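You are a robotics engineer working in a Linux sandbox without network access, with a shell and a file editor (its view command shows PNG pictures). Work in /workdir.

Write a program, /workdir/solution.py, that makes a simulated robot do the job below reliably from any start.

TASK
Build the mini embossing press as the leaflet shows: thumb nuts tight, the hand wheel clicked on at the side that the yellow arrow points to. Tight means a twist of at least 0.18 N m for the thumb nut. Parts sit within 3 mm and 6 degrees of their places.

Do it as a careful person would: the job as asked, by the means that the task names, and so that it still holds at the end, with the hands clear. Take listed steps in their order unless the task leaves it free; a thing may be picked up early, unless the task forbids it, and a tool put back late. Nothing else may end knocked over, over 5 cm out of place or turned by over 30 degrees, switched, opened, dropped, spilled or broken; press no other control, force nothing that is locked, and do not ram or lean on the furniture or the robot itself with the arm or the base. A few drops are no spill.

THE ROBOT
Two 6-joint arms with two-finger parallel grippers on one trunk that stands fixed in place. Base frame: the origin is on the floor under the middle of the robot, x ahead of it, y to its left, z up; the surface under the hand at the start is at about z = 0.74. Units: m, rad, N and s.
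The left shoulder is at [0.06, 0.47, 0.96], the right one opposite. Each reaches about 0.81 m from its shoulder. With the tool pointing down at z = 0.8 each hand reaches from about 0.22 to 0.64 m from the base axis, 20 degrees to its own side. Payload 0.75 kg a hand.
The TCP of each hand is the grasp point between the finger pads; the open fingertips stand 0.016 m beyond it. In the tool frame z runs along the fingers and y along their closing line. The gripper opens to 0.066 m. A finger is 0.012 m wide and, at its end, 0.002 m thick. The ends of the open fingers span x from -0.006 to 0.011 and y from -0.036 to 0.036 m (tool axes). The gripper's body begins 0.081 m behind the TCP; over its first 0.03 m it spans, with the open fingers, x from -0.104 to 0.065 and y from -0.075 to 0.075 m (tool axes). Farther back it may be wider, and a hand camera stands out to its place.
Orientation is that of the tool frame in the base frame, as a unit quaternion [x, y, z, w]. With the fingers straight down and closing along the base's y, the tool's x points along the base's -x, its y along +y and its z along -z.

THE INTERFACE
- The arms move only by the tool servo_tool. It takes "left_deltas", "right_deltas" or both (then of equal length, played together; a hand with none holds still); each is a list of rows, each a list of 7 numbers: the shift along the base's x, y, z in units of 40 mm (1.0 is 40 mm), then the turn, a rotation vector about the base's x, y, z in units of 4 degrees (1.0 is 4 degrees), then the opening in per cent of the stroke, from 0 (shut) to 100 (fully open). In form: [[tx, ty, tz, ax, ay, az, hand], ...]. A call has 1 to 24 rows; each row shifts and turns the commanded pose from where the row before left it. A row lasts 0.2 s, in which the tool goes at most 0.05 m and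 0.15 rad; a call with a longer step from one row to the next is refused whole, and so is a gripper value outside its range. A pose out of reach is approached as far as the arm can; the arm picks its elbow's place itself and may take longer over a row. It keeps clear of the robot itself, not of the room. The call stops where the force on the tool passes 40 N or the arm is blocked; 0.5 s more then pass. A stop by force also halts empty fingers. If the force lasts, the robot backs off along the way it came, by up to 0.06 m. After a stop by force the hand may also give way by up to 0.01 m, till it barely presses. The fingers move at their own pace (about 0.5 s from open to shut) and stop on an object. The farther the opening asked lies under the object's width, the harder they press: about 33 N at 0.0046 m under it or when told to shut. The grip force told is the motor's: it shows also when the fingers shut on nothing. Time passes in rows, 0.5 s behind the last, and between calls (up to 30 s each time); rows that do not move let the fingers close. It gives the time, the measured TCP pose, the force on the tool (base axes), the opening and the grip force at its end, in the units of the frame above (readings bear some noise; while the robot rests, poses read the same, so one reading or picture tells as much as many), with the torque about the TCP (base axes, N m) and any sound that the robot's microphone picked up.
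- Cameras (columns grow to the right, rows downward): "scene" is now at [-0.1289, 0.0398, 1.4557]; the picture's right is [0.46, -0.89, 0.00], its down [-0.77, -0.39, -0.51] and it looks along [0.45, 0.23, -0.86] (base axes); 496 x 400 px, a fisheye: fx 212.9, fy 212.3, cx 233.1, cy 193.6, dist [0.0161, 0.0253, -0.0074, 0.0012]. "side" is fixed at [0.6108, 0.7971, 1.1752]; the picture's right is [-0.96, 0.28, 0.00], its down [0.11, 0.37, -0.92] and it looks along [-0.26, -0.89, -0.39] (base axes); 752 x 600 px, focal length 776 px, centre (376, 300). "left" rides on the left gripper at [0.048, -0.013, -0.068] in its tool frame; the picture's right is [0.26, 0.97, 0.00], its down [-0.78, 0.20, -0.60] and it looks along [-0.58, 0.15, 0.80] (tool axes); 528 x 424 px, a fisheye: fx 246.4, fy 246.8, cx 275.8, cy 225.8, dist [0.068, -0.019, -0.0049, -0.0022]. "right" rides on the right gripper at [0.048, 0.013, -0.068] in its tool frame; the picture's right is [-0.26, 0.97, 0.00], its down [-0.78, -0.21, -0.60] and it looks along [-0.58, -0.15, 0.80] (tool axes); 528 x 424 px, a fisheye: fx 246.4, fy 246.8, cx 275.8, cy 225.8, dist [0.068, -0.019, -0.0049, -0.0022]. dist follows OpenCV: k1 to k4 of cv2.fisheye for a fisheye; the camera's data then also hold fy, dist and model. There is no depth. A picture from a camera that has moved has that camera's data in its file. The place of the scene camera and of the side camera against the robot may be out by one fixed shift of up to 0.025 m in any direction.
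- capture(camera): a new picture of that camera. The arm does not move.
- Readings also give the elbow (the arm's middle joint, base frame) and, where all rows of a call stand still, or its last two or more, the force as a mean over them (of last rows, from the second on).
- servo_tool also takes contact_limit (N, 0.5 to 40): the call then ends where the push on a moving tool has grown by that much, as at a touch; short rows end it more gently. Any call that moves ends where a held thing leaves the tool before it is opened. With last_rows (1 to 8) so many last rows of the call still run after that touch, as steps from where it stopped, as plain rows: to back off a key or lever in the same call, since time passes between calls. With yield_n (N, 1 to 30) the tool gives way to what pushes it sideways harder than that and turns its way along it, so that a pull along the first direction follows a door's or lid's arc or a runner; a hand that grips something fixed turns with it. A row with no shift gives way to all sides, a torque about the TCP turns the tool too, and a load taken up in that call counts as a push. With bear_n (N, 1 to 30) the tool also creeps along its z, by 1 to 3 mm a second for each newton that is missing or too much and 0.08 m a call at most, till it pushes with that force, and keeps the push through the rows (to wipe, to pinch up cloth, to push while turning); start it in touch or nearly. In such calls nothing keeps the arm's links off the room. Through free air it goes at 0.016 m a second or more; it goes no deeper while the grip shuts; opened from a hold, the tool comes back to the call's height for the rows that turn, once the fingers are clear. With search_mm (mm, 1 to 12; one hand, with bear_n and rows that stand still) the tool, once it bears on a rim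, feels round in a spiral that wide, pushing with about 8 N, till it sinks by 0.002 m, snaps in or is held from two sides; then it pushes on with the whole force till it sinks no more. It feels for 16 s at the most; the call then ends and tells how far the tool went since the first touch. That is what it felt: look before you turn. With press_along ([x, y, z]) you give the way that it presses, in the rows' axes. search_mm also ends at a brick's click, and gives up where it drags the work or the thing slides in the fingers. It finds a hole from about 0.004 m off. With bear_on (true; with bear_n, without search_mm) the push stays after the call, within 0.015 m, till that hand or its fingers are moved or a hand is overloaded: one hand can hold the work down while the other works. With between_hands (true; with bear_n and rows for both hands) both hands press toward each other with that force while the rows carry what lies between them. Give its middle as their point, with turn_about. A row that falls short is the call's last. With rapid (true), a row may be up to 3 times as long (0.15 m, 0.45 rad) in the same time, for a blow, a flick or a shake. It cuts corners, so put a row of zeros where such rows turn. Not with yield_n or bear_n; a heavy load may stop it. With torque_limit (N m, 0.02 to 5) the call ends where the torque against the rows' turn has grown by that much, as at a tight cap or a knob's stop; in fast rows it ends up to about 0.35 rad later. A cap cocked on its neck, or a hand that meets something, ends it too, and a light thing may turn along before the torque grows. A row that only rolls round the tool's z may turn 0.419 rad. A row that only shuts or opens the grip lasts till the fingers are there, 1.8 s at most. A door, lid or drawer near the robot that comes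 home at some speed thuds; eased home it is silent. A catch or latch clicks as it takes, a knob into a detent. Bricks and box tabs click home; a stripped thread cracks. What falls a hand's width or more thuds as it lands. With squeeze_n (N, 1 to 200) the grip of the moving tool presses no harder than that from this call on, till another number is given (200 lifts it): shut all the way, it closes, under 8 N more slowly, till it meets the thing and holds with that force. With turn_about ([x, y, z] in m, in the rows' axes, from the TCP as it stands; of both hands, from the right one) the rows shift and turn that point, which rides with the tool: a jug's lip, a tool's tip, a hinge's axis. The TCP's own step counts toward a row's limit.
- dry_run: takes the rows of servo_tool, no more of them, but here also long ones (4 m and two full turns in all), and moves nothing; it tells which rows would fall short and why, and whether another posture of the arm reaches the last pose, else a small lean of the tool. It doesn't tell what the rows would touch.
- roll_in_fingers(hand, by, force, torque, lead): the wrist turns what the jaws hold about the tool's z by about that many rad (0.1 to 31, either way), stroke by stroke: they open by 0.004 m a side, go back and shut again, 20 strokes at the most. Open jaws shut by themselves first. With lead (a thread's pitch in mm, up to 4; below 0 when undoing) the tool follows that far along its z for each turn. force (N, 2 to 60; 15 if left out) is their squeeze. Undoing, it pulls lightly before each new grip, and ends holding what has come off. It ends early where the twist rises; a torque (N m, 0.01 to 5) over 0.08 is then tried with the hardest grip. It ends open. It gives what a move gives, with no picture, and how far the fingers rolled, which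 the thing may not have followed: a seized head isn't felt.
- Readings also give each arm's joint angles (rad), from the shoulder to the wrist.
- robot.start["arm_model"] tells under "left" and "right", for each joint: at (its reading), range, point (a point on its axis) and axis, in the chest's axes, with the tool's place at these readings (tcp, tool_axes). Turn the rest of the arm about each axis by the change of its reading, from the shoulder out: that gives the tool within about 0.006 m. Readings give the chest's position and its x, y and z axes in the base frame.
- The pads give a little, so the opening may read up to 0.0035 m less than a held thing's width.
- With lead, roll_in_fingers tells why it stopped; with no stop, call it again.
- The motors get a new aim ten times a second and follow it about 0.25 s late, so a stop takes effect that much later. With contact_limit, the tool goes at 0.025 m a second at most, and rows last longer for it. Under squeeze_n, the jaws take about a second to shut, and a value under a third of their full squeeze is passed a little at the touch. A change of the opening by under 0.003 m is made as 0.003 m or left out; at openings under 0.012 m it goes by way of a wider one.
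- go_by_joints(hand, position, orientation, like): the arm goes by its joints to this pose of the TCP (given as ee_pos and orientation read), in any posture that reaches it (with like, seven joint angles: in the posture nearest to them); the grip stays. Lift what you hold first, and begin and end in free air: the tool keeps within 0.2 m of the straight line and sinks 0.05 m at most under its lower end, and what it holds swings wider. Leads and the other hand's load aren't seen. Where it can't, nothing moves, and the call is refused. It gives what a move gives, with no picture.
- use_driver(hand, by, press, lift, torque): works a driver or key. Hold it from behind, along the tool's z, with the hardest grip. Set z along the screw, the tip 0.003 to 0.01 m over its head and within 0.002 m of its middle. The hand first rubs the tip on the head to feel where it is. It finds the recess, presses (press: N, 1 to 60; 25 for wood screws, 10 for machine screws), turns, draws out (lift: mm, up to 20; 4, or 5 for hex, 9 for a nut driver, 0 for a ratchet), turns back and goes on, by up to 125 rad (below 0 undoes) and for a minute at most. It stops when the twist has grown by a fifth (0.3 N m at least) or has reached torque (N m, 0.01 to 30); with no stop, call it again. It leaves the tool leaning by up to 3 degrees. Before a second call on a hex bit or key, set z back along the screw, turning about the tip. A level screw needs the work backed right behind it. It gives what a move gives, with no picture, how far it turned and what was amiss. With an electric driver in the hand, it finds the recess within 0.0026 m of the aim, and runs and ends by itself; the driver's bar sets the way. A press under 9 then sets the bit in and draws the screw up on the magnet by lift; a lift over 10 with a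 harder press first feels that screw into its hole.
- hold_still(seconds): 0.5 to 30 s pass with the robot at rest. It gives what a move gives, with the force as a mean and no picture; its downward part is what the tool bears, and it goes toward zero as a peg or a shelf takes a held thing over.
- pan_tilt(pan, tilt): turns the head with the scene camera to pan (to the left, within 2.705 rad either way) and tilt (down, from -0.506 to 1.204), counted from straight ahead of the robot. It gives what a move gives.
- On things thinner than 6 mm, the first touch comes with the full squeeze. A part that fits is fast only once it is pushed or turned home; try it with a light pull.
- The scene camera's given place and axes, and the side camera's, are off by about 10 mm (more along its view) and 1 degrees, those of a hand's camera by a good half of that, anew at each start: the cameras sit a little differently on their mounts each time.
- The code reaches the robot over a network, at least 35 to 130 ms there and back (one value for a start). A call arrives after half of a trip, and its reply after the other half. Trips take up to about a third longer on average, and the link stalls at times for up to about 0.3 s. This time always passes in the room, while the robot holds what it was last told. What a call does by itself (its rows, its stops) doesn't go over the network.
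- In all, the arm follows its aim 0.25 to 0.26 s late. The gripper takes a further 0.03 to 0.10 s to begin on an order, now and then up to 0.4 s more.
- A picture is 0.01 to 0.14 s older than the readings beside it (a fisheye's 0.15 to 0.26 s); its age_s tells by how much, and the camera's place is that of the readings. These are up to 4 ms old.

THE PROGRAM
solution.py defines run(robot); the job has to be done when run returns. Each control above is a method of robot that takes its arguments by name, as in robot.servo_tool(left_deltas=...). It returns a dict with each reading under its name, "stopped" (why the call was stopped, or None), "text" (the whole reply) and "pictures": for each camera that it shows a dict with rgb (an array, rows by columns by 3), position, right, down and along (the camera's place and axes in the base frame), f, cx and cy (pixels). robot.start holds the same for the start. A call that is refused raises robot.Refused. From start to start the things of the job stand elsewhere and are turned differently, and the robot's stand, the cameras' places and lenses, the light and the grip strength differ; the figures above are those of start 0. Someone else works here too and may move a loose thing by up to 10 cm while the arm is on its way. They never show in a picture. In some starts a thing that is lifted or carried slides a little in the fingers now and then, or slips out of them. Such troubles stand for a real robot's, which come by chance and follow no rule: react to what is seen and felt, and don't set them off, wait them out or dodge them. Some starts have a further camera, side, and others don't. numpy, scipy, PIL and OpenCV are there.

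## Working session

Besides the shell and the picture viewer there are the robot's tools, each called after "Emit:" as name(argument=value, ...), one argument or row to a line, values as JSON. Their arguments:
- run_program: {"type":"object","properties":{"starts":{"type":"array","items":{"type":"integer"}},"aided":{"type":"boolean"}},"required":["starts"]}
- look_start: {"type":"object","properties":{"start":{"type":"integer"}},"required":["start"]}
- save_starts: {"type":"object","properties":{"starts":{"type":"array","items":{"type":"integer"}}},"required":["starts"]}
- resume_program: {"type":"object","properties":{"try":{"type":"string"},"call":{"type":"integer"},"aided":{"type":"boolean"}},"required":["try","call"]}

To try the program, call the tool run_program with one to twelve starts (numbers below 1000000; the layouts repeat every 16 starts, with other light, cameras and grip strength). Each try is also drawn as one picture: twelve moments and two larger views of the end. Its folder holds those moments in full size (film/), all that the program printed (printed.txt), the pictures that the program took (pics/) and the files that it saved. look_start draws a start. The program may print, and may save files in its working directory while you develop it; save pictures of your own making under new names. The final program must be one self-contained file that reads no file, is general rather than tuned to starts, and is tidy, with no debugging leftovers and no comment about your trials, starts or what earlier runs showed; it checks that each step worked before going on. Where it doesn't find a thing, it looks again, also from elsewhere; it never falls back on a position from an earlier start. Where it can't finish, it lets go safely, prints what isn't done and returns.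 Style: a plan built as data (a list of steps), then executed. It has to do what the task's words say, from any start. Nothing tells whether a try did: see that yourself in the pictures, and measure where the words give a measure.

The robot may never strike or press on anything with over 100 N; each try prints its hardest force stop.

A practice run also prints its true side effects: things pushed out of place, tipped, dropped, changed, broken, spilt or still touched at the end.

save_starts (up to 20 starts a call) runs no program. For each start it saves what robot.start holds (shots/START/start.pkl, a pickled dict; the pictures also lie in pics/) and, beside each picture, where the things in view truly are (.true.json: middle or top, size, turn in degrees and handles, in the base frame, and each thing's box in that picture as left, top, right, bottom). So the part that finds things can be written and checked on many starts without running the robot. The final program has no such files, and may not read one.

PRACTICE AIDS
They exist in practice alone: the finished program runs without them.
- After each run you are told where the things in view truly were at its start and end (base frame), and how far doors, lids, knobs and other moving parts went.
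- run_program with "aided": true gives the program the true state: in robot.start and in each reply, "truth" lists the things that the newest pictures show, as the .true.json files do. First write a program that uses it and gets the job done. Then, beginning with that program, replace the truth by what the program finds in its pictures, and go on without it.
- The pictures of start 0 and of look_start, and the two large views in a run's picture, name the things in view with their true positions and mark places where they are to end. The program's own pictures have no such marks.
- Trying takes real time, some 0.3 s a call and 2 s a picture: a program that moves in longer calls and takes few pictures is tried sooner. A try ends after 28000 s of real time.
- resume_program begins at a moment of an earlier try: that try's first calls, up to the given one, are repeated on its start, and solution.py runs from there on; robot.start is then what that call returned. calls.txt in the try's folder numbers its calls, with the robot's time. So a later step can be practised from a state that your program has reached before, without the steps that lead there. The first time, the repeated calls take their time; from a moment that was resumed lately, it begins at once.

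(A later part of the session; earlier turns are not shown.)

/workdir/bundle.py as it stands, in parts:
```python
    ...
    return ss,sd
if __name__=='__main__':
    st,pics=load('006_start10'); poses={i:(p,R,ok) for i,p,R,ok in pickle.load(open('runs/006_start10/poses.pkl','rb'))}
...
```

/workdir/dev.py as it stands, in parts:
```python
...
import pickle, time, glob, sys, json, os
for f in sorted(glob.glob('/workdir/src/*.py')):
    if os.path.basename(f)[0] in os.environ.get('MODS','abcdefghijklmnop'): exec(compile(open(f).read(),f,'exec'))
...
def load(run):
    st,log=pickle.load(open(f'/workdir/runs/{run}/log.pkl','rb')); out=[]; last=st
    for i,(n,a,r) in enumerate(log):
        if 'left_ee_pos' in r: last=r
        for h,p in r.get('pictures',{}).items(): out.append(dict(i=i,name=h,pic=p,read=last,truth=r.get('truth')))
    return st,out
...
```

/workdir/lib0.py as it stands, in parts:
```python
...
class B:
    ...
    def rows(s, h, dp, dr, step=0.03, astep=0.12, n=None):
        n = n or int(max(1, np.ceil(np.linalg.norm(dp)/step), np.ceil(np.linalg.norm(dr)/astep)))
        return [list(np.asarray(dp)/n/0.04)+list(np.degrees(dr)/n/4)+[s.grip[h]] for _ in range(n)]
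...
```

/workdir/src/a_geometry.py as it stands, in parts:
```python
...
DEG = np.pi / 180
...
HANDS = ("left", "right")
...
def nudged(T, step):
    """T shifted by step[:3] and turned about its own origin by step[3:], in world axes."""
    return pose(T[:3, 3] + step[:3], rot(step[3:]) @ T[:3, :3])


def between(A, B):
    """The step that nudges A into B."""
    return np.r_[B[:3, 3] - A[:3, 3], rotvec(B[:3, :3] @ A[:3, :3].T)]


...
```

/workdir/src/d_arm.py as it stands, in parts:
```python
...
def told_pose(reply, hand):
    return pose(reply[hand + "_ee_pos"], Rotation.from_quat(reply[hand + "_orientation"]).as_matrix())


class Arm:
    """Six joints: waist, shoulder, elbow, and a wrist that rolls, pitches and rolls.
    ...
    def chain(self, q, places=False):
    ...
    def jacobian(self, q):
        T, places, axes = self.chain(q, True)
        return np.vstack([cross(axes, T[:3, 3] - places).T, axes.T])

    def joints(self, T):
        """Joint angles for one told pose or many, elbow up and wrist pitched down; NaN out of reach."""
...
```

Emit:
run_program(
  starts=[10,3,5,11],
)

```text
start 10: the program ran to its end; ended at 281 s after 139 calls; force stops 0; side effects: none; picture: runs/008_start10/film.png
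truly, at the start (base frame, m): side frame middle [0.485, 0.155, 0.788], turned -90.0 degrees; bearing block middle [0.373, 0.271, 0.761], turned 150.0 degrees; feed bed middle [0.567, 0.332, 0.765], turned 130.0 degrees; side frame middle [0.485, 0.213, 0.788], turned -90.0 degrees; bearing block middle [0.556, 0.18, 0.761], turned -151.0 degrees; feed bed middle [0.468, -0.307, 0.765], turned -116.0 degrees; rubber roller middle [0.299, 0.225, 0.765], turned 4.0 degrees; steel roller middle [0.299, -0.166, 0.765], turned 4.0 degrees; top bridge middle [0.529, -0.109, 0.772], turned -160.0 degrees; thumb nut middle [0.272, 0.012, 0.756], turned 41.0 degrees; thumb nut middle [0.264, -0.054, 0.756], turned 9.0 degrees; thumb nut middle [0.373, -0.071, 0.756], turned -147.0 degrees; thumb nut middle [0.347, -0.155, 0.756], turned -113.0 degrees; hand wheel middle [0.375, -0.239, 0.775], turned 14.0 degrees; press base middle [0.435, 0.03, 0.805], turned -90.0 degrees; grey project board middle [0.4, 0.03, 0.753], turned -90.0 degrees
truly, at the end (base frame, m): side frame middle [0.485, 0.155, 0.788], turned -90.0 degrees; bearing block middle [0.373, 0.271, 0.761], turned 150.0 degrees; feed bed middle [0.567, 0.332, 0.765], turned 130.0 degrees; side frame middle [0.485, 0.213, 0.788], turned -90.0 degrees; bearing block middle [0.556, 0.18, 0.761], turned -151.0 degrees; feed bed middle [0.468, -0.307, 0.765], turned -116.0 degrees; rubber roller middle [0.299, 0.225, 0.765], turned 4.0 degrees; steel roller middle [0.299, -0.166, 0.765], turned 4.0 degrees; top bridge middle [0.529, -0.109, 0.772], turned -160.0 degrees; thumb nut middle [0.272, 0.012, 0.756], turned 41.0 degrees; thumb nut middle [0.264, -0.054, 0.756], turned 9.0 degrees; thumb nut middle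 [0.373, -0.071, 0.756], turned -147.0 degrees; thumb nut middle [0.347, -0.155, 0.756], turned -113.0 degrees; hand wheel middle [0.375, -0.239, 0.775], turned 14.0 degrees; press base middle [0.435, 0.03, 0.805], turned -90.0 degrees; grey project board middle [0.4, 0.03, 0.753], turned -90.0 degrees
real 238.9345691204071

start 3: the program ran to its end; ended at 286 s after 139 calls; force stops 0; side effects: none; picture: runs/008_start3/film.png
truly, at the start (base frame, m): side frame middle [0.535, 0.055, 0.788], turned -90.0 degrees; bearing block middle [0.632, -0.043, 0.75], turned 67.0 degrees; feed bed middle [0.456, 0.249, 0.766], turned -84.0 degrees; side frame middle [0.535, 0.113, 0.788], turned -90.0 degrees; bearing block middle [0.593, 0.283, 0.75], turned -20.0 degrees; feed bed middle [0.589, -0.451, 0.757], turned -51.0 degrees; rubber roller middle [0.349, 0.125, 0.765], turned 4.0 degrees; steel roller middle [0.349, -0.266, 0.765], turned 4.0 degrees; top bridge middle [0.535, -0.23, 0.774], turned -90.0 degrees; thumb nut middle [0.307, -0.006, 0.756], turned 42.0 degrees; thumb nut middle [0.298, -0.086, 0.756], turned -45.0 degrees; thumb nut middle [0.465, -0.203, 0.756], turned 59.0 degrees; thumb nut middle [0.403, -0.238, 0.756], turned 115.0 degrees; hand wheel middle [0.425, -0.339, 0.775], turned 14.0 degrees; grey project board middle [0.45, -0.07, 0.753], turned -90.0 degrees; press base middle [0.485, -0.07, 0.805], turned -90.0 degrees
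truly, at the end (base frame, m): side frame middle [0.535, 0.055, 0.788], turned -90.0 degrees; bearing block middle [0.632, -0.043, 0.75], turned 67.0 degrees; feed bed middle [0.456, 0.249, 0.766], turned -84.0 degrees; side frame middle [0.535, 0.113, 0.788], turned -90.0 degrees; bearing block middle [0.593, 0.283, 0.75], turned -20.0 degrees; feed bed middle [0.589, -0.451, 0.757], turned -51.0 degrees; rubber roller middle [0.349, 0.125, 0.765], turned 4.0 degrees; steel roller middle [0.349, -0.266, 0.765], turned 4.0 degrees; top bridge middle [0.535, -0.23, 0.774], turned -90.0 degrees; thumb nut middle [0.307, -0.006, 0.756], turned 42.0 degrees; thumb nut middle [0.298, -0.086, 0.756], turned -45.0 degrees; thumb nut middle [0.465, -0.203, 0.756], turned 59.0 degrees; thumb nut middle [0.403, -0.238, 0.756], turned 115.0 degrees; hand wheel middle [0.425, -0.339, 0.775], turned 14.0 degrees; press base middle [0.485, -0.07, 0.805], turned -90.0 degrees; grey project board middle [0.45, -0.07, 0.753], turned -90.0 degrees
real 238.79650950431824

start 5: the program ran to its end; ended at 294 s after 139 calls; force stops 0; side effects: none; picture: runs/008_start5/film.png
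truly, at the start (base frame, m): side frame middle [0.585, 0.205, 0.788], turned -90.0 degrees; bearing block middle [0.513, 0.437, 0.752], turned 97.0 degrees; feed bed middle [0.604, 0.321, 0.766], turned 96.0 degrees; side frame middle [0.585, 0.263, 0.788], turned -90.0 degrees; bearing block middle [0.456, 0.341, 0.761], turned 75.0 degrees; feed bed middle [0.622, -0.22, 0.766], turned 25.0 degrees; rubber roller middle [0.399, 0.275, 0.765], turned 4.0 degrees; steel roller middle [0.399, -0.115, 0.765], turned 4.0 degrees; top bridge middle [0.585, -0.08, 0.774], turned -90.0 degrees; thumb nut middle [0.36, 0.134, 0.756], turned -157.0 degrees; thumb nut middle [0.366, 0.019, 0.756], turned 170.0 degrees; thumb nut middle [0.493, -0.029, 0.756], turned -104.0 degrees; thumb nut middle [0.479, -0.137, 0.756], turned 2.0 degrees; hand wheel middle [0.475, -0.189, 0.775], turned 15.0 degrees; grey project board middle [0.5, 0.08, 0.753], turned -90.0 degrees; press base middle [0.535, 0.08, 0.805], turned -90.0 degrees
truly, at the end (base frame, m): side frame middle [0.585, 0.205, 0.788], turned -90.0 degrees; bearing block middle [0.513, 0.437, 0.752], turned 97.0 degrees; feed bed middle [0.604, 0.321, 0.766], turned 96.0 degrees; side frame middle [0.585, 0.263, 0.788], turned -90.0 degrees; bearing block middle [0.456, 0.341, 0.761], turned 75.0 degrees; feed bed middle [0.622, -0.22, 0.766], turned 25.0 degrees; rubber roller middle [0.399, 0.275, 0.765], turned 4.0 degrees; steel roller middle [0.399, -0.115, 0.765], turned 4.0 degrees; top bridge middle [0.585, -0.08, 0.774], turned -90.0 degrees; thumb nut middle [0.36, 0.134, 0.756], turned -157.0 degrees; thumb nut middle [0.366, 0.019, 0.756], turned 170.0 degrees; thumb nut middle [0.493, -0.029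, 0.756], turned -104.0 degrees; thumb nut middle [0.479, -0.137, 0.756], turned 2.0 degrees; hand wheel middle [0.475, -0.189, 0.775], turned 15.0 degrees; press base middle [0.535, 0.08, 0.805], turned -90.0 degrees; grey project board middle [0.5, 0.08, 0.753], turned -90.0 degrees
real 253.4779498577118

start 11: the program ran to its end; ended at 290 s after 139 calls; force stops 0; side effects: none; picture: runs/008_start11/film.png
truly, at the start (base frame, m): side frame middle [0.485, 0.005, 0.788], turned -90.0 degrees; bearing block middle [0.342, 0.09, 0.761], turned 109.0 degrees; feed bed middle [0.417, 0.202, 0.766], turned 26.0 degrees; side frame middle [0.485, 0.063, 0.788], turned -90.0 degrees; bearing block middle [0.491, 0.206, 0.761], turned -161.0 degrees; feed bed middle [0.536, -0.412, 0.766], turned -49.0 degrees; rubber roller middle [0.299, 0.075, 0.765], turned 4.0 degrees; steel roller middle [0.299, -0.315, 0.765], turned 4.0 degrees; top bridge middle [0.485, -0.28, 0.774], turned -90.0 degrees; thumb nut middle [0.296, -0.064, 0.756], turned 51.0 degrees; thumb nut middle [0.279, -0.206, 0.756], turned -75.0 degrees; thumb nut middle [0.36, -0.282, 0.756], turned -166.0 degrees; thumb nut middle [0.418, -0.326, 0.756], turned 79.0 degrees; hand wheel middle [0.375, -0.389, 0.775], turned 14.0 degrees; press base middle [0.435, -0.12, 0.805], turned -90.0 degrees; grey project board middle [0.4, -0.12, 0.753], turned -90.0 degrees
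truly, at the end (base frame, m): side frame middle [0.485, 0.005, 0.788], turned -90.0 degrees; bearing block middle [0.342, 0.09, 0.761], turned 109.0 degrees; feed bed middle [0.417, 0.202, 0.766], turned 26.0 degrees; side frame middle [0.485, 0.063, 0.788], turned -90.0 degrees; bearing block middle [0.491, 0.206, 0.761], turned -161.0 degrees; feed bed middle [0.536, -0.412, 0.766], turned -49.0 degrees; rubber roller middle [0.299, 0.075, 0.765], turned 4.0 degrees; steel roller middle [0.299, -0.315, 0.765], turned 4.0 degrees; top bridge middle [0.485, -0.28, 0.774], turned -90.0 degrees; thumb nut middle [0.296, -0.064, 0.756], turned 51.0 degrees; thumb nut middle [0.279, -0.206, 0.756], turned -75.0 degrees; thumb nut middle [0.36, -0.282, 0.756], turned -166.0 degrees; thumb nut middle [0.418, -0.326, 0.756], turned 79.0 degrees; hand wheel middle [0.375, -0.389, 0.775], turned 14.0 degrees; press base middle [0.435, -0.12, 0.805], turned -90.0 degrees; grey project board middle [0.4, -0.12, 0.753], turned -90.0 degrees
real 243.33016347885132
```

```bash
cd /workdir; ls -la --time-style=full-iso runs/008*/log.pkl | awk '{print $7,$9}'; cat > t5.py <<'E'
from dev import *
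def basis(q):
    a=q[:,1]+0.196; b=q[:,1]+q[:,2]-np.pi/2
    up=np.sin(a); fo=np.cos(b); ha=np.cos(b)*np.cos(q[:,4])-np.sin(b)*np.sin(q[:,4])*np.cos(q[:,3])
    return up,fo,ha
def getrows(run,h):
    st,log=pickle.load(open(f'runs/{run}/log.pkl','rb')); rows=[]
    a=Arm(st,h); cmd=told_pose(st,h); qp=a.joints(cmd); qcp=qp
    for n,k,r in log:
        for row in k.get(h+'_deltas',[]): cmd=nudged(cmd,np.r_[np.array(row[:3])*0.04,np.array(row[3:6])*4*DEG])
        if r['stopped'] or 'reach' in r['text']: print('stop'); break
        q=a.joints(told_pose(r,h)); qc=a.joints(cmd)
        F=np.r_[r.get(h+'_mean force',r[h+'_wrist_force']),r[h+'_moment']]
        rows.append(np.r_[qc-q,a.jacobian(q).T@F,q,qc-qcp,q-qp,k.get('seconds',0)]); qcp=qc; qp=q
    return np.array(rows)
if __name__=='__main__':
  R=getrows('008_start10','left')
  for r in R[:24]: print(r[30],'dcmd',r[18:24]*1000,'dq',r[24:30]*1000,'lag',r[:6]*1000,'tau',r[6:12])
  for run in ('008_start10','008_start3'):
    for h in HANDS:
        R=getrows(run,h); lag,tau,q,dq=R[:,:6],R[:,6:12],R[:,12:18],R[:,18:24]; up,fo,ha=basis(q); print(run,h)
        for j in range(6):
            A=np.c_[tau[:,j],up,fo,ha,np.ones(len(R))]; x=np.linalg.lstsq(A,lag[:,j],rcond=None)[0]; print(j,'K %.1f'%(1/x[0]),'coef',x[1:]*1000,'res %.2f'%(np.std(A@x-lag[:,j])*1000),'sd %.2f'%(np.std(lag[:,j])*1000))
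E
python - <<'E'
import numpy as np,sys
sys.path.insert(0,'/workdir')
import os; os.chdir('/workdir')
exec(open('t5.py').read().replace("if __name__=='__main__':","np.set_printoptions(precision=1)\nif 1:"))
E
```

```text
12:34:28.818163602 runs/008_start10/log.pkl
12:34:33.017351007 runs/008_start11/log.pkl
12:34:28.057350770 runs/008_start3/log.pkl
12:34:43.653351515 runs/008_start5/log.pkl
0.0 dcmd [0. 0. 0. 0. 0. 0.] dq [0. 0. 0. 0. 0. 0.] lag [0. 0. 0. 0. 0. 0.] tau [-0.1 -0.   0.   0.   0.  -0. ]
0.0 dcmd [  42.9   79.2   98.4    1.4 -189.1   46.8] dq [  41.6   72.1   95.3   -1.3 -184.3   42.2] lag [ 1.3  7.1  3.1  2.8 -4.8  4.6] tau [-0.1 -1.  -1.   0.1  0.   0. ]
0.0 dcmd [  22.   419.1 -520.9 -155.2   99.5 -297.9] dq [  18.9  414.6 -494.5 -144.3   76.7 -292.2] lag [  4.4  11.6 -23.2  -8.1  17.9  -1.1] tau [-0.6  0.6  2.8  0.1  1.9  0. ]
1.0 dcmd [0. 0. 0. 0. 0. 0.] dq [-0.   1.5 -3.2  0.   1.7 -0.3] lag [  4.4  10.  -20.   -8.2  16.2  -0.9] tau [-0.4  0.8  2.8  0.2  1.8  0. ]
0.0 dcmd [ 30. -45.  45. -50. -50.  50.] dq [ 29.8 -13.2  29.5 -49.  -38.2  45.7] lag [  4.6 -21.7  -4.5  -9.1   4.4   3.5] tau [ 0.4 -0.  -3.2 -0.  -2.5  0. ]
0.0 dcmd [ 4. -4.  4. -4. -4.  4.] dq [ 2.7 -0.1  0.1 -1.9  1.1  1.1] lag [  5.9 -25.6  -0.7 -11.2  -0.7   6.4] tau [ 0.4  0.3 -2.6  0.1 -2.2  0. ]
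0.0 dcmd [ 2. -2.  2. -2. -2.  2.] dq [ 5.1 -3.5  3.7 -6.4 -3.4  4.5] lag [  2.8 -24.1  -2.3  -6.8   0.8   3.9] tau [ 0.4 -0.1 -3.3 -0.1 -2.5  0. ]
5.0 dcmd [0. 0. 0. 0. 0. 0.] dq [-0.3 -1.8  0.7  2.   0.3 -0.8] lag [  3.1 -22.3  -3.   -8.8   0.5   4.7] tau [ 0.4  0.1 -2.7 -0.1 -2.2  0. ]
0.0 dcmd [ -60.2  230.2 -470.9  361.    37.3 -978. ] dq [ -59.7  214.1 -475.   361.2   45.7 -972.7] lag [ 2.6 -6.2  1.2 -9.  -7.9 -0.7] tau [ 0.1  1.5  3.5 -0.3  2.9  0. ]
1.0 dcmd [0. 0. 0. 0. 0. 0.] dq [-0.8  0.9 -1.4  2.2  1.  -0.8] lag [  3.4  -7.    2.6 -11.2  -8.8   0.1] tau [ 0.6  1.3  3.2 -0.1  2.7  0. ]
0.0 dcmd [ 30. -45.  45.  50. -50.  50.] dq [ 28.8 -12.7  33.4  50.1 -44.9  44.9] lag [  4.6 -39.3  14.2 -11.3 -13.9   5.3] tau [-1.2 -0.9 -3.9 -0.2 -3.5 -0. ]
0.0 dcmd [ 4. -4.  4.  4. -4.  4.] dq [ 1.5 -1.8  3.1  1.2 -1.6  3.8] lag [  7.1 -41.5  15.1  -8.5 -16.4   5.4] tau [-1.2 -0.2 -3.3 -0.2 -3.2 -0. ]
0.0 dcmd [ 2. -2.  2.  2. -2.  2.] dq [ 2.3 -2.5  4.1  1.7 -3.8  1.6] lag [  6.8 -41.   13.   -8.2 -14.6   5.9] tau [-0.8  0.1 -2.1 -0.2 -2.2 -0. ]
0.0 dcmd [  99.  -124.8  283.1 -404.1  145.5  129.9] dq [  96.3 -134.   284.4 -389.4  132.8  120.2] lag [  9.6 -31.8  11.8 -22.9  -1.9  15.5] tau [ 0.  -0.  -2.8 -0.1 -2.6 -0. ]
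1.0 dcmd [0. 0. 0. 0. 0. 0.] dq [ 1.6 -1.3  0.8 -3.8  5.4  7.1] lag [  7.9 -30.4  11.  -19.1  -7.3   8.4] tau [ 0.2  0.7 -1.4  0.1 -1.8 -0. ]
0.0 dcmd [ 30. -45.  45. -50.  50. -50.] dq [ 31.6 -46.2  43.2 -48.2  46.1 -44.3] lag [  6.4 -29.2  12.8 -21.   -3.4   2.7] tau [ 0.8  0.1 -3.   0.1 -2.9 -0. ]
0.0 dcmd [ 4. -4.  4. -4.  4. -4.] dq [ 2.7 -2.4  2.7 -6.3 11.  -9.3] lag [  7.7 -30.9  14.1 -18.7 -10.4   8. ] tau [ 0.5  0.5 -2.8 -0.  -2.7  0. ]
0.0 dcmd [ 2. -2.  2. -2.  2. -2.] dq [ 0.2 -5.1  5.8  0.1 -0.9 -1.3] lag [  9.5 -27.8  10.3 -20.8  -7.5   7.3] tau [ 0.7 -0.2 -3.4 -0.  -2.7 -0. ]
0.0 dcmd [ -32.2   28.2   70.4  140.2 -568.8 1343. ] dq [ -18.3    2.8   87.3  112.8 -579.5 1353.5] lag [-4.3 -2.4 -6.6  6.7  3.2 -3.2] tau [ 0.3 -1.  -1.3 -0.  -0.5 -0. ]
1.0 dcmd [0. 0. 0. 0. 0. 0.] dq [-0.4 -0.9  3.8  1.8 -4.1 -0.8] lag [ -3.9  -1.5 -10.4   4.8   7.3  -2.5] tau [ 0.1 -1.2 -1.8 -0.1 -0.8  0. ]
0.0 dcmd [-30.  45.  45. -50.  50.  50.] dq [-31.5  33.4  49.5 -49.5  43.2  49.6] lag [ -2.4  10.2 -14.9   4.3  14.1  -2. ] tau [-0.1 -1.3 -0.9 -0.  -0.3  0. ]
0.0 dcmd [-4.  4.  4. -4.  4.  4.] dq [-1.2  5.1  3.4 -5.9  8.6  5.2] lag [ -5.2   9.  -14.3   6.2   9.6  -3.2] tau [-0.4 -0.4  0.9  0.   0.7  0. ]
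0.0 dcmd [-2.  2.  2. -2.  2.  2.] dq [-3.3  0.   2.4  0.2 -2.6  1.1] lag [ -4.   11.  -14.7   4.   14.1  -2.3] tau [ 0.1 -1.1 -0.1  0.1  0.3  0. ]
0.0 dcmd [  -7.9 -317.7  245.8  316.7  152.5 -194.8] dq [  -5.9 -287.6  229.3  307.4  157.8 -179.5] lag [ -6.  -19.1   1.8  13.3   8.7 -17.7] tau [-0.1  0.3 -2.7  0.  -2.3 -0. ]
008_start10 left
0 K -612.3 coef [ 13.6 -52.7 -11.1  46.3] res 4.19 sd 4.89
1 K -114.3 coef [  0.5 -25.2  14.7  15.3] res 12.96 sd 15.09
2 K -321.1 coef [-11.   41.  -15.1 -36.3] res 5.80 sd 9.65
3 K 2701.1 coef [ -35.6  127.    29.  -110.3] res 9.60 sd 11.74
4 K 494.1 coef [  5.5 -56.    2.5  52.6] res 7.21 sd 8.20
5 K 233.9 coef [  31.1 -143.4  -18.2  122.2] res 9.62 sd 11.20
008_start10 right
0 K -315.4 coef [ 0.4 -7.3  1.3  9.8] res 3.71 sd 3.86
1 K -135.2 coef [  3.1 -83.    8.5  70.4] res 13.05 sd 15.17
2 K -312.6 coef [  0.1 100.7 -23.3 -83.7] res 7.75 sd 11.06
3 K -41.0 coef [ -6.7  47.4 -22.  -53.3] res 9.63 sd 10.67
4 K 496.0 coef [ -4.8 -39.4  11.8  21.4] res 12.00 sd 12.57
5 K 16.8 coef [  0.8 -80.5  30.1  81.1] res 9.96 sd 11.71
008_start3 left
0 K -776.1 coef [ 10.3 -51.8  -8.5  50.1] res 3.76 sd 4.24
1 K -122.0 coef [ -9.  -27.1  22.8  21.7] res 14.56 sd 16.91
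2 K -295.5 coef [ 13.9  18.9 -25.6 -19.6] res 10.62 sd 14.22
3 K 625.1 coef [ -33.7  202.3   15.4 -191.9] res 9.16 sd 11.48
4 K 455.2 coef [-15.9   0.8  23.8  -5.5] res 12.24 sd 13.83
5 K 22.6 coef [  27.3 -233.6   -3.2  216.6] res 9.91 sd 13.42
008_start3 right
0 K -508.5 coef [  3.2 -23.3   1.7  24.9] res 3.64 sd 3.80
1 K -258.5 coef [   5.2 -102.1    4.3   86.6] res 13.67 sd 14.94
2 K -292.0 coef [  4.3  89.2 -21.8 -79.4] res 8.70 sd 12.60
3 K -48.7 coef [-13.   63.6 -22.7 -64.6] res 9.51 sd 10.59
4 K 517.1 coef [ -9.5 -41.6  14.2  30.5] res 11.98 sd 12.77
5 K 17.1 coef [  10.6 -102.2   28.4   97.4] res 9.03 sd 10.76
```

```bash
cd /workdir; cat > t6.py <<'E'
from dev import *
np.set_printoptions(precision=1)
run,h='008_start10','right'
st,log=pickle.load(open(f'runs/{run}/log.pkl','rb'))
a=Arm(st,h); cmd=told_pose(st,h); qcp=a.joints(cmd); E=[];G=[]
for i,(n,k,r) in enumerate(log):
    for row in k.get(h+'_deltas',[]): cmd=nudged(cmd,np.r_[np.array(row[:3])*0.04,np.array(row[3:6])*4*DEG])
    qr=np.array(r[h+'_joint angles'])[[0,1,3,4,5,6]]; qc=a.joints(cmd); E.append(between(a.chain(qr),told_pose(r,h))); G.append(a.joints(told_pose(r,h))-qr)
    if 1<i<62: print(i,len(k.get(h+'_deltas',[])),''.join('+' if v>1e-6 else '-' if v<-1e-6 else '0' for v in qc-qcp),'lag',' '.join('%5.0f'%v for v in (qc-qr)*1000),' | cart',' '.join('%5.1f'%v for v in between(a.chain(qr),cmd)*1000),'| q',' '.join('%5.2f'%v for v in qr))
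    qcp=qc
np.set_printoptions(precision=2)
print(np.mean(E,0)*1000,np.std(E,0)*1000,np.std(G,0)*1000)
E
python t6.py
```

```text
2 15 +-+--+ lag     7     0    10   -27   -18    32  | cart   1.4  -0.2  -1.5  -5.8 -19.9  -5.0 | q  0.48 -0.04  2.14 -0.30  0.88  0.53
3 0 000000 lag     7     3     8   -27   -13    32  | cart   1.1  -0.5  -2.0  -9.1 -15.1  -6.3 | q  0.48 -0.04  2.14 -0.30  0.88  0.53
4 4 +-+--+ lag    11     4    10   -35   -18    40  | cart   1.4   0.6  -2.3  -8.4 -20.1  -3.2 | q  0.51 -0.08  2.18 -0.35  0.83  0.57
5 4 +-+--+ lag     9     2    12   -31   -18    39  | cart   0.7   0.1  -2.4  -5.4 -18.3  -6.1 | q  0.52 -0.09  2.19 -0.35  0.83  0.57
6 4 +-+--+ lag    11     1    12   -33   -19    41  | cart   0.8   0.7  -2.0  -5.0 -20.9  -4.6 | q  0.52 -0.09  2.19 -0.35  0.83  0.57
7 0 000000 lag    10     3    10   -33   -19    41  | cart   1.5   0.7  -2.0  -5.0 -20.9  -5.6 | q  0.52 -0.09  2.19 -0.35  0.83  0.57
8 21 -+-+-- lag    -1     8   -12   -16    -3    14  | cart   4.5  -0.6   0.1  -4.3 -11.1  -8.0 | q  0.51  0.56  1.37 -0.01  0.79  0.46
9 0 000000 lag     1     8   -12   -18    -0    17  | cart   3.6  -0.2  -0.2  -6.3  -8.8  -8.0 | q  0.51  0.56  1.37 -0.01  0.78  0.46
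10 2 +-++-+ lag     3   -23    -0    -9    -5    10  | cart   1.7   1.7  13.7  11.1 -26.2  -2.7 | q  0.54  0.55  1.40  0.03  0.74  0.52
11 2 +-++-+ lag     1   -23     4    -7    -7     7  | cart   1.4   0.5  12.4  10.7 -24.2  -2.8 | q  0.55  0.54  1.40  0.03  0.73  0.53
12 2 +-++-+ lag     2   -22     3    -5    -9     5  | cart   1.5   1.5  12.4  12.6 -25.4  -0.8 | q  0.55  0.54  1.40  0.03  0.73  0.53
13 18 +-+-++ lag     1   -12    12    -1    -8     4  | cart  -1.7  -0.9   1.5   4.2  -6.8  -1.9 | q  0.62  0.17  1.73 -0.07  1.16  1.04
14 0 000000 lag     1   -10    10    -1   -10     4  | cart  -1.0  -0.3   1.3   5.4  -8.4  -1.7 | q  0.62  0.17  1.73 -0.07  1.17  1.04
15 2 +-+-+- lag     1    -9    11    -6    -5     1  | cart  -1.4  -1.9   0.5  -2.7  -5.6   2.7 | q  0.65  0.12  1.78 -0.12  1.21  1.00
16 2 +-+-+- lag     2    -6     8    -5    -8     2  | cart  -0.6  -0.5   0.2   0.1  -7.4   2.8 | q  0.66  0.11  1.78 -0.12  1.22  0.99
17 2 +-+-+- lag     2    -8    10    -7    -6     2  | cart  -1.1  -1.4   0.4  -2.7  -7.0   3.2 | q  0.66  0.11  1.78 -0.12  1.22  0.99
18 21 ++--+- lag     7     4     3   -23   -10    18  | cart   1.8   0.5  -1.9 -11.9 -19.0  -4.1 | q  0.70  0.56  1.18 -0.21  1.33  0.12
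19 0 000000 lag     7     4     5   -23   -10    18  | cart   1.4   0.2  -2.6 -13.1 -17.4  -4.1 | q  0.70  0.56  1.17 -0.21  1.33  0.12
20 4 -++-++ lag     5     7    12   -19    -8    16  | cart  -0.4  -1.8  -6.0 -19.1  -6.5  -3.1 | q  0.67  0.61  1.21 -0.27  1.37  0.17
21 4 -++-++ lag     3     6     9   -23   -11    20  | cart   1.8  -2.3  -4.5 -17.4 -15.2  -6.9 | q  0.67  0.61  1.22 -0.27  1.38  0.17
22 4 -++-++ lag     4     8    11   -23    -9    22  | cart   0.7  -2.5  -6.0 -20.9 -11.1  -8.3 | q  0.67  0.61  1.22 -0.27  1.38  0.17
23 15 --+--+ lag     1   -13    11   -24   -15    26  | cart   2.2  -1.6   4.4   3.0 -28.7  -8.7 | q  0.62  0.30  1.70 -0.37  0.99  0.35
24 0 000000 lag     1    -9     6   -24   -11    26  | cart   2.8  -1.4   4.1   0.9 -26.8 -10.0 | q  0.62  0.29  1.70 -0.37  0.99  0.35
25 2 +++-++ lag     7    17    11   -27    -5    31  | cart  -1.1  -2.0  -8.5 -22.6  -2.9  -7.5 | q  0.64  0.31  1.74 -0.41  1.03  0.40
26 2 +++-++ lag     5    21     3   -21    -1    23  | cart  -0.1  -1.3  -8.3 -21.0   1.1  -6.2 | q  0.65  0.31  1.75 -0.42  1.03  0.41
27 2 +++-++ lag     7    21     5   -25    -1    27  | cart  -0.5  -1.4  -8.6 -24.0  -0.5  -5.9 | q  0.65  0.31  1.75 -0.42  1.04  0.41
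28 0 000000 lag     7    17     5   -26    -6    27  | cart   0.4  -0.6  -6.8 -18.7  -7.2  -3.5 | q  0.65  0.32  1.75 -0.42  1.04  0.41
29 12 -+-+-+ lag    -2     7    -6    -5    -9     9  | cart   3.8   0.6  -0.7   3.5  -8.3  -9.0 | q  0.64  0.42  1.40  0.06  0.99  0.62
30 0 000000 lag    -2     6    -4    -7    -9     7  | cart   3.5   0.1  -0.9   0.9  -9.1  -6.6 | q  0.64  0.42  1.40  0.07  0.99  0.63
31 2 -++-++ lag     0    12     4   -11     4     9  | cart  -1.0  -2.7  -7.3 -17.8  10.6  -4.3 | q  0.61  0.46  1.44  0.02  1.03  0.68
32 2 -++-++ lag    -4    13     1    -8     1     4  | cart   1.0  -3.2  -6.7 -13.4   7.5  -4.4 | q  0.61  0.46  1.45  0.01  1.03  0.68
33 2 -++-++ lag    -3    15    -2   -10    -2     6  | cart   2.0  -2.3  -6.6 -12.4   3.4  -4.7 | q  0.61  0.46  1.45  0.01  1.04  0.68
34 20 +-+--+ lag    -2     3    11    -7   -19     8  | cart   0.7  -1.2  -3.4   1.1  -6.9  -3.6 | q  0.64 -0.11  2.21 -0.17  0.93  0.99
35 0 000000 lag    -2     5     9    -7   -19     8  | cart   1.2  -0.8  -3.4   1.1  -6.9  -3.6 | q  0.64 -0.11  2.21 -0.17  0.93  0.99
36 4 ++++-+ lag    -3    31     5    -1   -22     4  | cart   0.8  -0.3 -10.1  -7.3  11.3  -4.2 | q  0.67 -0.09  2.26 -0.12  0.89  1.05
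37 4 ++++-+ lag    -6    32     4     3   -17    -4  | cart   0.3  -1.1 -10.3  -9.2  17.1  -2.2 | q  0.68 -0.09  2.26 -0.12  0.88  1.06
38 4 ++++-+ lag    -4    28     3     0   -15     1  | cart   0.5  -0.9  -8.8  -8.8  13.0  -3.6 | q  0.68 -0.08  2.27 -0.12  0.87  1.06
39 21 ++--++ lag     2     7    -3    -9    -2    12  | cart   1.1   0.7  -2.0  -2.8  -4.3  -6.2 | q  0.75  0.48  1.25 -0.34  1.05  1.09
40 0 000000 lag     2     5    -3    -9    -2    10  | cart   1.1   0.6  -0.9  -2.4  -5.9  -4.5 | q  0.75  0.49  1.25 -0.34  1.05  1.09
41 2 +++++- lag    -1    10     7    -1     2     2  | cart  -1.4  -2.4  -7.6 -13.9  12.3  -2.9 | q  0.78  0.53  1.29 -0.30  1.09  1.05
42 2 +++++- lag    -1    12    -2     3     5    -0  | cart  -0.6  -0.9  -5.9  -9.1  12.0  -2.9 | q  0.78  0.53  1.30 -0.30  1.09  1.04
43 2 +++++- lag     0    12    -1     3     5     3  | cart  -1.2  -0.6  -6.3  -8.8  12.6  -4.7 | q  0.79  0.53  1.30 -0.30  1.10  1.04
44 20 --++-- lag    -5    -6     7     7    -7   -16  | cart   0.4  -1.0   0.5   9.6  -4.1   4.8 | q  0.69  0.19  1.88  0.33  1.08  0.68
45 0 000000 lag    -1    -4     7     3    -8   -11  | cart  -0.4  -0.5  -0.5   5.3  -4.5   5.6 | q  0.69  0.19  1.88  0.34  1.08  0.68
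46 2 -----+ lag    -3    -9    -5    -1   -16   -10  | cart   5.0   1.5   5.1  15.7 -26.9   2.7 | q  0.66  0.15  1.84  0.29  1.04  0.73
47 2 -----+ lag    -2   -10    -5    -5   -12    -4  | cart   4.4   0.8   5.4  11.1 -25.0   0.5 | q  0.66  0.15  1.84  0.29  1.03  0.73
48 2 -----+ lag    -4    -8    -6     1   -10    -9  | cart   4.3   1.1   5.1  13.9 -20.6   1.5 | q  0.66  0.14  1.84  0.28  1.03  0.73
49 0 000000 lag    -4    -6    -2     1   -10    -9  | cart   3.3   0.3   3.1  10.2 -15.9   1.5 | q  0.66  0.14  1.84  0.28  1.03  0.73
50 21 -+--+- lag     2     2     3   -18   -16     5  | cart   3.1  -0.8  -1.8  -8.1 -17.7  -0.6 | q  0.58  0.54  1.27  0.10  1.16 -0.07
51 0 000000 lag     2     2     4   -18   -16     5  | cart   2.9  -1.0  -2.1  -8.7 -16.9  -0.6 | q  0.58  0.54  1.27  0.10  1.16 -0.07
52 4 --+++- lag     3   -24    11   -17    -8     7  | cart   0.4  -1.8   8.6  -2.8 -25.0  -1.3 | q  0.55  0.52  1.31  0.15  1.20 -0.12
53 4 --+++- lag     2   -23    10   -14   -10     5  | cart   0.9  -1.5   8.5   0.4 -25.5  -1.4 | q  0.55  0.52  1.31  0.15  1.20 -0.12
54 4 --+++- lag     4   -25    12   -16   -11     5  | cart   0.3  -1.1   8.8  -0.9 -27.4   0.9 | q  0.54  0.52  1.31  0.16  1.21 -0.12
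55 15 --+--- lag     8   -14    20   -31   -31    21  | cart   1.2  -1.9   0.1 -13.1 -34.4   1.1 | q  0.44  0.15  1.89  0.01  1.07 -0.28
56 0 000000 lag     8   -11    17   -31   -31    21  | cart   2.0  -1.6  -0.2 -13.1 -34.4   1.1 | q  0.44  0.14  1.90  0.01  1.07 -0.28
57 2 +-+++- lag     8   -10    18   -19   -20    13  | cart  -1.2  -1.2  -1.3  -9.8 -18.4   2.8 | q  0.47  0.10  1.94  0.05  1.11 -0.33
58 2 +-+++- lag    12    -8    15   -21   -19    16  | cart  -1.1   0.0  -1.2 -11.5 -19.1   4.7 | q  0.47  0.09  1.95  0.06  1.12 -0.33
59 2 +-+++- lag     9   -10    17   -19   -27    14  | cart   0.2  -0.2  -1.1  -6.4 -25.6   2.4 | q  0.47  0.09  1.95  0.06  1.13 -0.33
60 20 ++-+-- lag     8     1     5   -12   -32     3  | cart   2.9   3.5  -1.6   1.3 -27.4   1.0 | q  0.53  0.57  1.28  0.24  1.10 -0.47
61 0 000000 lag     6     1     5   -13   -32     3  | cart   3.6   2.5  -1.6   0.5 -27.9  -0.7 | q  0.53  0.57  1.28  0.24  1.10 -0.47
[ 0.17  0.   -0.25  0.5  -0.48 -0.9 ] [0.27 0.29 0.38 1.21 1.3  1.11] [0.68 0.96 1.41 1.37 1.51 1.49]
```

```bash
cd /workdir; cat > t6.py <<'E'
from dev import *
np.set_printoptions(precision=1)
run,h='005_start10','left'
st,log=pickle.load(open(f'runs/{run}/log.pkl','rb'))
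a=Arm(st,h); cmd=told_pose(st,h); Tp=cmd; 
for i,(n,k,r) in enumerate(log):
    for row in k.get(h+'_deltas',[]): cmd=nudged(cmd,np.r_[np.array(row[:3])*0.04,np.array(row[3:6])*4*DEG])
    T=told_pose(r,h); qr=np.array(r[h+'_joint angles'])[[0,1,3,4,5,6]]
    if 1<i<26 or 38<i<52 or 70<i<95: print(i,np.array(k.get(h+'_deltas',[[0]*7])[0][:3])*40,'step',' '.join('%5.1f'%v for v in between(Tp,T)*1000),'| dq',' '.join('%5.1f'%v for v in (a.joints(T)-a.joints(Tp))*1000),'| F',r[h+'_wrist_force'])
    Tp=T
E
python t6.py
```

```text
2 [0. 0. 0.] step   0.5  -0.4   0.3  -2.0   0.0   0.0 | dq  -0.6   1.4  -3.3   1.6   0.7  -0.8 | F [-8.4, 6.3, -1.7]
3 [0. 0. 0.] step   0.0   0.0   0.0   0.0   0.0   0.0 | dq   0.0   0.0   0.0   0.0   0.0   0.0 | F [-8.4, 7.1, -2.4]
4 [0. 0. 0.] step   0.1  -0.2   0.1   0.0   0.0   0.0 | dq   0.2   0.8  -1.6   0.0   0.9   0.2 | F [-7.5, 6.0, -1.9]
5 [0. 0. 0.] step   0.0  -0.1   0.0   0.0   0.0   0.0 | dq   0.2   0.3  -0.4   0.0   0.2   0.2 | F [-6.9, 5.5, -2.4]
6 [0 0 0] step   0.2  -0.1   0.1   0.0  -2.0  -0.0 | dq   0.4  -0.4   0.4  -1.3  -1.5   0.6 | F [-5.9, 4.7, -1.4]
7 [2. 0. 0.] step   0.6  -0.3  -0.3   0.0   0.0   0.0 | dq  -0.3   2.7  -3.6   0.0   0.9  -0.3 | F [-9.3, 7.1, -1.8]
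8 [2. 0. 0.] step   2.2  -0.2  -0.4   2.0   2.0   2.0 | dq  -2.3   9.8 -15.2  -0.3   8.3  -0.3 | F [-8.2, 7.5, -2.0]
9 [2. 0. 0.] step   2.2   0.0   0.1   0.0  -0.0   2.0 | dq  -2.7   6.8 -12.0  -0.0   5.1  -0.8 | F [-8.2, 7.2, -1.7]
10 [2. 0. 0.] step   2.1  -0.4  -0.1  -2.0  -2.0  -0.0 | dq  -2.1   5.4  -8.9   0.3   0.7  -2.1 | F [-8.9, 6.9, -0.6]
11 [2. 0. 0.] step   1.8  -0.2  -0.4   0.0   0.0   0.0 | dq  -1.9   6.4  -9.7   0.0   3.2  -1.9 | F [-9.3, 7.2, -2.4]
12 [2. 0. 0.] step   2.6   0.9   0.8   0.0   0.0   0.0 | dq  -4.6   5.7 -12.5   0.0   6.8  -4.6 | F [-9.6, 6.7, -1.9]
13 [2. 0. 0.] step   2.0  -0.4  -0.9   2.0   2.0   0.0 | dq  -1.7  10.3 -14.7  -0.3   7.2  -1.7 | F [-9.3, 7.1, -2.7]
14 [2. 0. 0.] step   1.7   0.1  -0.3   0.0   0.0   0.0 | dq  -2.2   5.5  -8.5  -0.0   3.0  -2.2 | F [-8.9, 7.0, -2.4]
15 [-2.  0.  0.] step   0.0   0.0   0.1  -0.0  -0.0   2.0 | dq  -0.0  -0.0  -0.3   0.0   0.3   2.0 | F [-1.9, 0.8, 0.5]
16 [-2.  0.  0.] step  -1.3   1.0  -2.2   2.0   6.0   0.0 | dq  -0.8  -1.0   9.1   2.2  -2.2  -1.0 | F [5.9, -3.2, 2.4]
17 [-2.  0.  0.] step  -2.1   0.3  -4.9   6.0   6.0  -2.0 | dq   2.4   1.6  13.7  -0.9  -6.9   0.6 | F [8.5, -6.3, 1.3]
18 [-2.  0.  0.] step  -1.4   0.5  -2.1   4.0   4.0  -0.0 | dq   1.2  -0.1   7.3  -0.6  -1.6   1.3 | F [10.4, -8.6, 1.7]
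19 [-2.  0.  0.] step  -2.2  -0.6  -2.9   2.0   4.0   0.0 | dq   3.2  -0.4  10.5   1.0  -5.7   3.1 | F [12.0, -8.7, 0.7]
20 [-2.  0.  0.] step  -2.1   0.5   0.8   0.0   0.0   0.0 | dq   1.8  -8.4  11.8   0.0  -3.4   1.8 | F [12.0, -9.3, 1.7]
21 [-2.  0.  0.] step  -2.4  -0.6  -0.4   2.0   0.0  -2.0 | dq   4.5  -4.8   9.6  -1.5  -3.6   2.7 | F [12.8, -9.4, 1.7]
22 [-2.  0.  0.] step  -1.6   0.5   0.1  -2.0  -0.0   2.0 | dq   0.6  -7.3  12.2   1.6  -6.2   2.4 | F [11.5, -9.1, 0.9]
23 [-2.  0.  0.] step  -2.3  -0.4   0.1   2.0   0.0  -2.0 | dq   4.1  -5.1   8.5  -1.5  -2.1   2.3 | F [11.8, -8.8, 0.5]
24 [-2.  0.  0.] step  -1.6   0.3   0.0  -2.0  -0.0   2.0 | dq   0.9  -6.6  11.3   1.6  -6.0   2.7 | F [11.9, -9.4, 1.0]
25 [-2.  0.  0.] step  -1.6  -0.5   1.1   0.0  -2.0  -0.0 | dq   3.3  -5.5   5.6  -1.2  -1.7   3.4 | F [12.1, -9.2, 0.1]
39 [0. 2. 0.] step   1.1   1.1   0.1   0.0   0.0   0.0 | dq  -3.1   0.5  -1.3  -0.0   0.7  -3.1 | F [-4.1, 2.3, -0.7]
40 [0. 2. 0.] step   0.8   0.8   0.3  -0.0   2.0   0.0 | dq  -2.7   1.5  -3.6   1.3   3.6  -2.9 | F [2.0, -2.1, 1.7]
41 [0. 2. 0.] step  -0.6   2.2  -2.9   4.0   6.0   0.0 | dq  -2.9  -0.1  10.0   0.7  -2.7  -3.0 | F [6.1, -5.0, 1.1]
42 [0. 2. 0.] step   0.3   2.3  -2.4   2.0   2.0   0.0 | dq  -3.8  -1.2  10.1  -0.3  -6.1  -3.8 | F [7.5, -5.7, 1.5]
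43 [0. 2. 0.] step  -1.0   1.6  -2.8   6.0   6.0   0.0 | dq  -0.9   1.3   7.4  -0.9  -0.2  -0.7 | F [10.3, -7.6, 1.1]
44 [0. 2. 0.] step   0.3   3.1  -3.3   4.0   6.0   0.0 | dq  -5.4   1.0   9.5   0.5  -3.4  -5.5 | F [11.4, -7.8, -0.2]
45 [0. 2. 0.] step   0.5   1.7  -0.3   0.0   0.0   0.0 | dq  -3.3  -2.4   5.0  -0.1  -2.7  -3.3 | F [11.8, -9.4, -0.4]
46 [0. 2. 0.] step  -0.3   1.7   0.7   0.0   0.0   0.0 | dq  -2.3  -5.4   6.7  -0.1  -1.4  -2.3 | F [10.6, -9.2, 1.6]
47 [ 0. -2.  0.] step  -0.5   0.6  -0.3   0.0   0.0   0.0 | dq  -0.3  -2.7   5.6  -0.0  -2.9  -0.3 | F [4.8, -4.5, -2.0]
48 [ 0. -2.  0.] step   1.0  -0.8   1.6  -4.0  -4.0   2.0 | dq  -0.3  -0.5  -4.7   0.7  -0.4   1.6 | F [-1.1, 1.1, -3.8]
49 [ 0. -2.  0.] step  -0.1  -2.7   2.4  -4.0  -6.0  -2.0 | dq   4.6  -0.9  -6.6  -0.5   0.4   2.7 | F [-2.3, 2.2, -3.6]
50 [ 0. -2.  0.] step  -0.2  -1.8   2.3  -4.0  -4.0  -0.0 | dq   2.8  -2.0  -4.4   0.7   0.8   2.7 | F [-5.1, 4.5, -2.9]
51 [ 0. -2.  0.] step   0.4  -2.0   2.2  -2.0  -2.0  -0.0 | dq   2.5   2.6 -11.8   0.3   6.4   2.4 | F [-6.7, 4.6, -1.8]
71 [0. 0. 2.] step  -0.2   0.6   0.5   0.0   0.0   0.0 | dq  -0.7  -2.4   2.5  -0.0  -0.1  -0.7 | F [6.5, -5.4, -3.5]
72 [0. 0. 2.] step  -0.6   0.7   0.9   2.0   0.0  -0.0 | dq   0.3  -3.1   2.3  -1.5   2.1   0.5 | F [1.3, -2.1, -4.6]
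73 [0. 0. 2.] step   0.4  -0.1   3.0   0.0   0.0   0.0 | dq  -0.3  -0.2  -9.8  -0.0  10.0  -0.4 | F [2.3, -1.0, -4.7]
74 [0. 0. 2.] step  -0.3   0.3   0.5  -0.0   2.0  -2.0 | dq  -0.6  -0.7  -0.4   1.2   2.7  -2.7 | F [1.8, -0.9, -5.1]
75 [0. 0. 2.] step  -0.3   0.2   1.5   0.0  -0.0   2.0 | dq   0.1  -2.2  -1.2   0.0   3.5   2.0 | F [2.6, -1.2, -4.9]
76 [0. 0. 2.] step   0.2   0.0   2.9   0.0   0.0   0.0 | dq  -0.3  -0.8  -8.3  -0.0   9.1  -0.3 | F [2.4, -1.0, -4.7]
77 [0. 0. 2.] step   0.4  -0.5   2.2  -2.0  -2.0  -0.0 | dq   0.2  -0.8  -6.1   0.3   4.1   0.1 | F [0.1, -1.2, -4.4]
78 [0. 0. 2.] step  -0.1   0.2   1.3   0.0   0.0   0.0 | dq  -0.2  -1.4  -1.9  -0.0   3.4  -0.2 | F [1.4, -0.9, -5.3]
79 [ 0.  0. -2.] step   0.1  -0.1   0.3   0.0   0.0   0.0 | dq   0.0   0.4  -1.8   0.0   1.3   0.0 | F [7.1, -5.5, -1.6]
80 [ 0.  0. -2.] step   0.4  -0.5   0.3   0.0  -2.0  -0.0 | dq   0.8   1.2  -3.0  -1.3   0.3   0.9 | F [9.1, -6.9, 0.3]
81 [ 0.  0. -2.] step   0.9  -0.2   0.0  -4.0  -4.0  -0.0 | dq  -1.0  -1.3   2.0   0.5  -6.4  -1.1 | F [8.3, -7.3, 1.6]
82 [ 0.  0. -2.] step  -0.3  -0.1  -1.8   0.0   0.0   0.0 | dq   0.5   0.1   5.8   0.0  -5.9   0.5 | F [8.5, -8.7, 1.2]
83 [ 0.  0. -2.] step   0.0  -0.1  -1.6   0.0   0.0   0.0 | dq   0.2   1.0   3.6   0.0  -4.7   0.2 | F [8.6, -6.9, 1.5]
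84 [ 0.  0. -2.] step   0.1   0.3  -1.6  -2.0  -2.0  -0.0 | dq  -0.7  -1.9   8.7   0.2  -9.5  -0.7 | F [9.7, -8.2, 1.7]
85 [ 0.  0. -2.] step  -0.2   0.0  -1.8   0.0   0.0   0.0 | dq   0.3   0.3   5.5   0.0  -5.8   0.3 | F [8.0, -7.1, 1.2]
86 [ 0.  0. -2.] step  -0.1   0.1  -2.2   0.0   0.0   0.0 | dq  -0.0   0.6   6.3  -0.0  -7.0  -0.0 | F [7.9, -5.9, 1.0]
87 [ 0.  0. -2.] step  -0.1   0.1  -1.4   0.0   0.0   0.0 | dq  -0.0   0.2   4.3  -0.0  -4.6  -0.0 | F [9.0, -6.1, 0.5]
88 [ 0.  0. -2.] step   0.4  -0.3   0.0  -2.0  -2.0  -0.0 | dq  -0.1  -0.3   0.4   0.3  -3.0  -0.2 | F [5.1, -5.5, 1.9]
89 [ 0.  0. -2.] step  -0.3   0.4  -2.2   0.0  -2.0  -0.0 | dq   0.3  -1.9  10.6  -1.3 -10.3   0.5 | F [6.5, -6.0, 2.6]
90 [ 0.  0. -2.] step  -0.2   0.1  -2.2   0.0   0.0   0.0 | dq   0.1   0.5   6.6  -0.0  -7.1   0.1 | F [6.6, -5.2, 1.3]
91 [ 0.  0. -2.] step   0.1  -0.1  -1.0  -2.0  -0.0   0.0 | dq  -0.6   0.2   3.0   1.5  -4.5  -0.8 | F [3.3, -3.1, 1.1]
92 [ 0.  0. -2.] step  -0.2   0.2  -2.2   0.0   0.0   0.0 | dq  -0.1   0.3   6.9  -0.0  -7.2  -0.0 | F [5.6, -5.6, 1.1]
93 [ 0.  0. -2.] step   0.4  -0.3  -0.9  -2.0  -2.0  -0.0 | dq  -0.2   0.4   2.4   0.3  -5.6  -0.2 | F [6.4, -4.5, 1.2]
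94 [ 0.  0. -2.] step  -0.2   0.3  -1.8   0.0   0.0   0.0 | dq  -0.2  -0.1   6.3  -0.0  -6.2  -0.2 | F [2.3, -1.5, 0.1]
```

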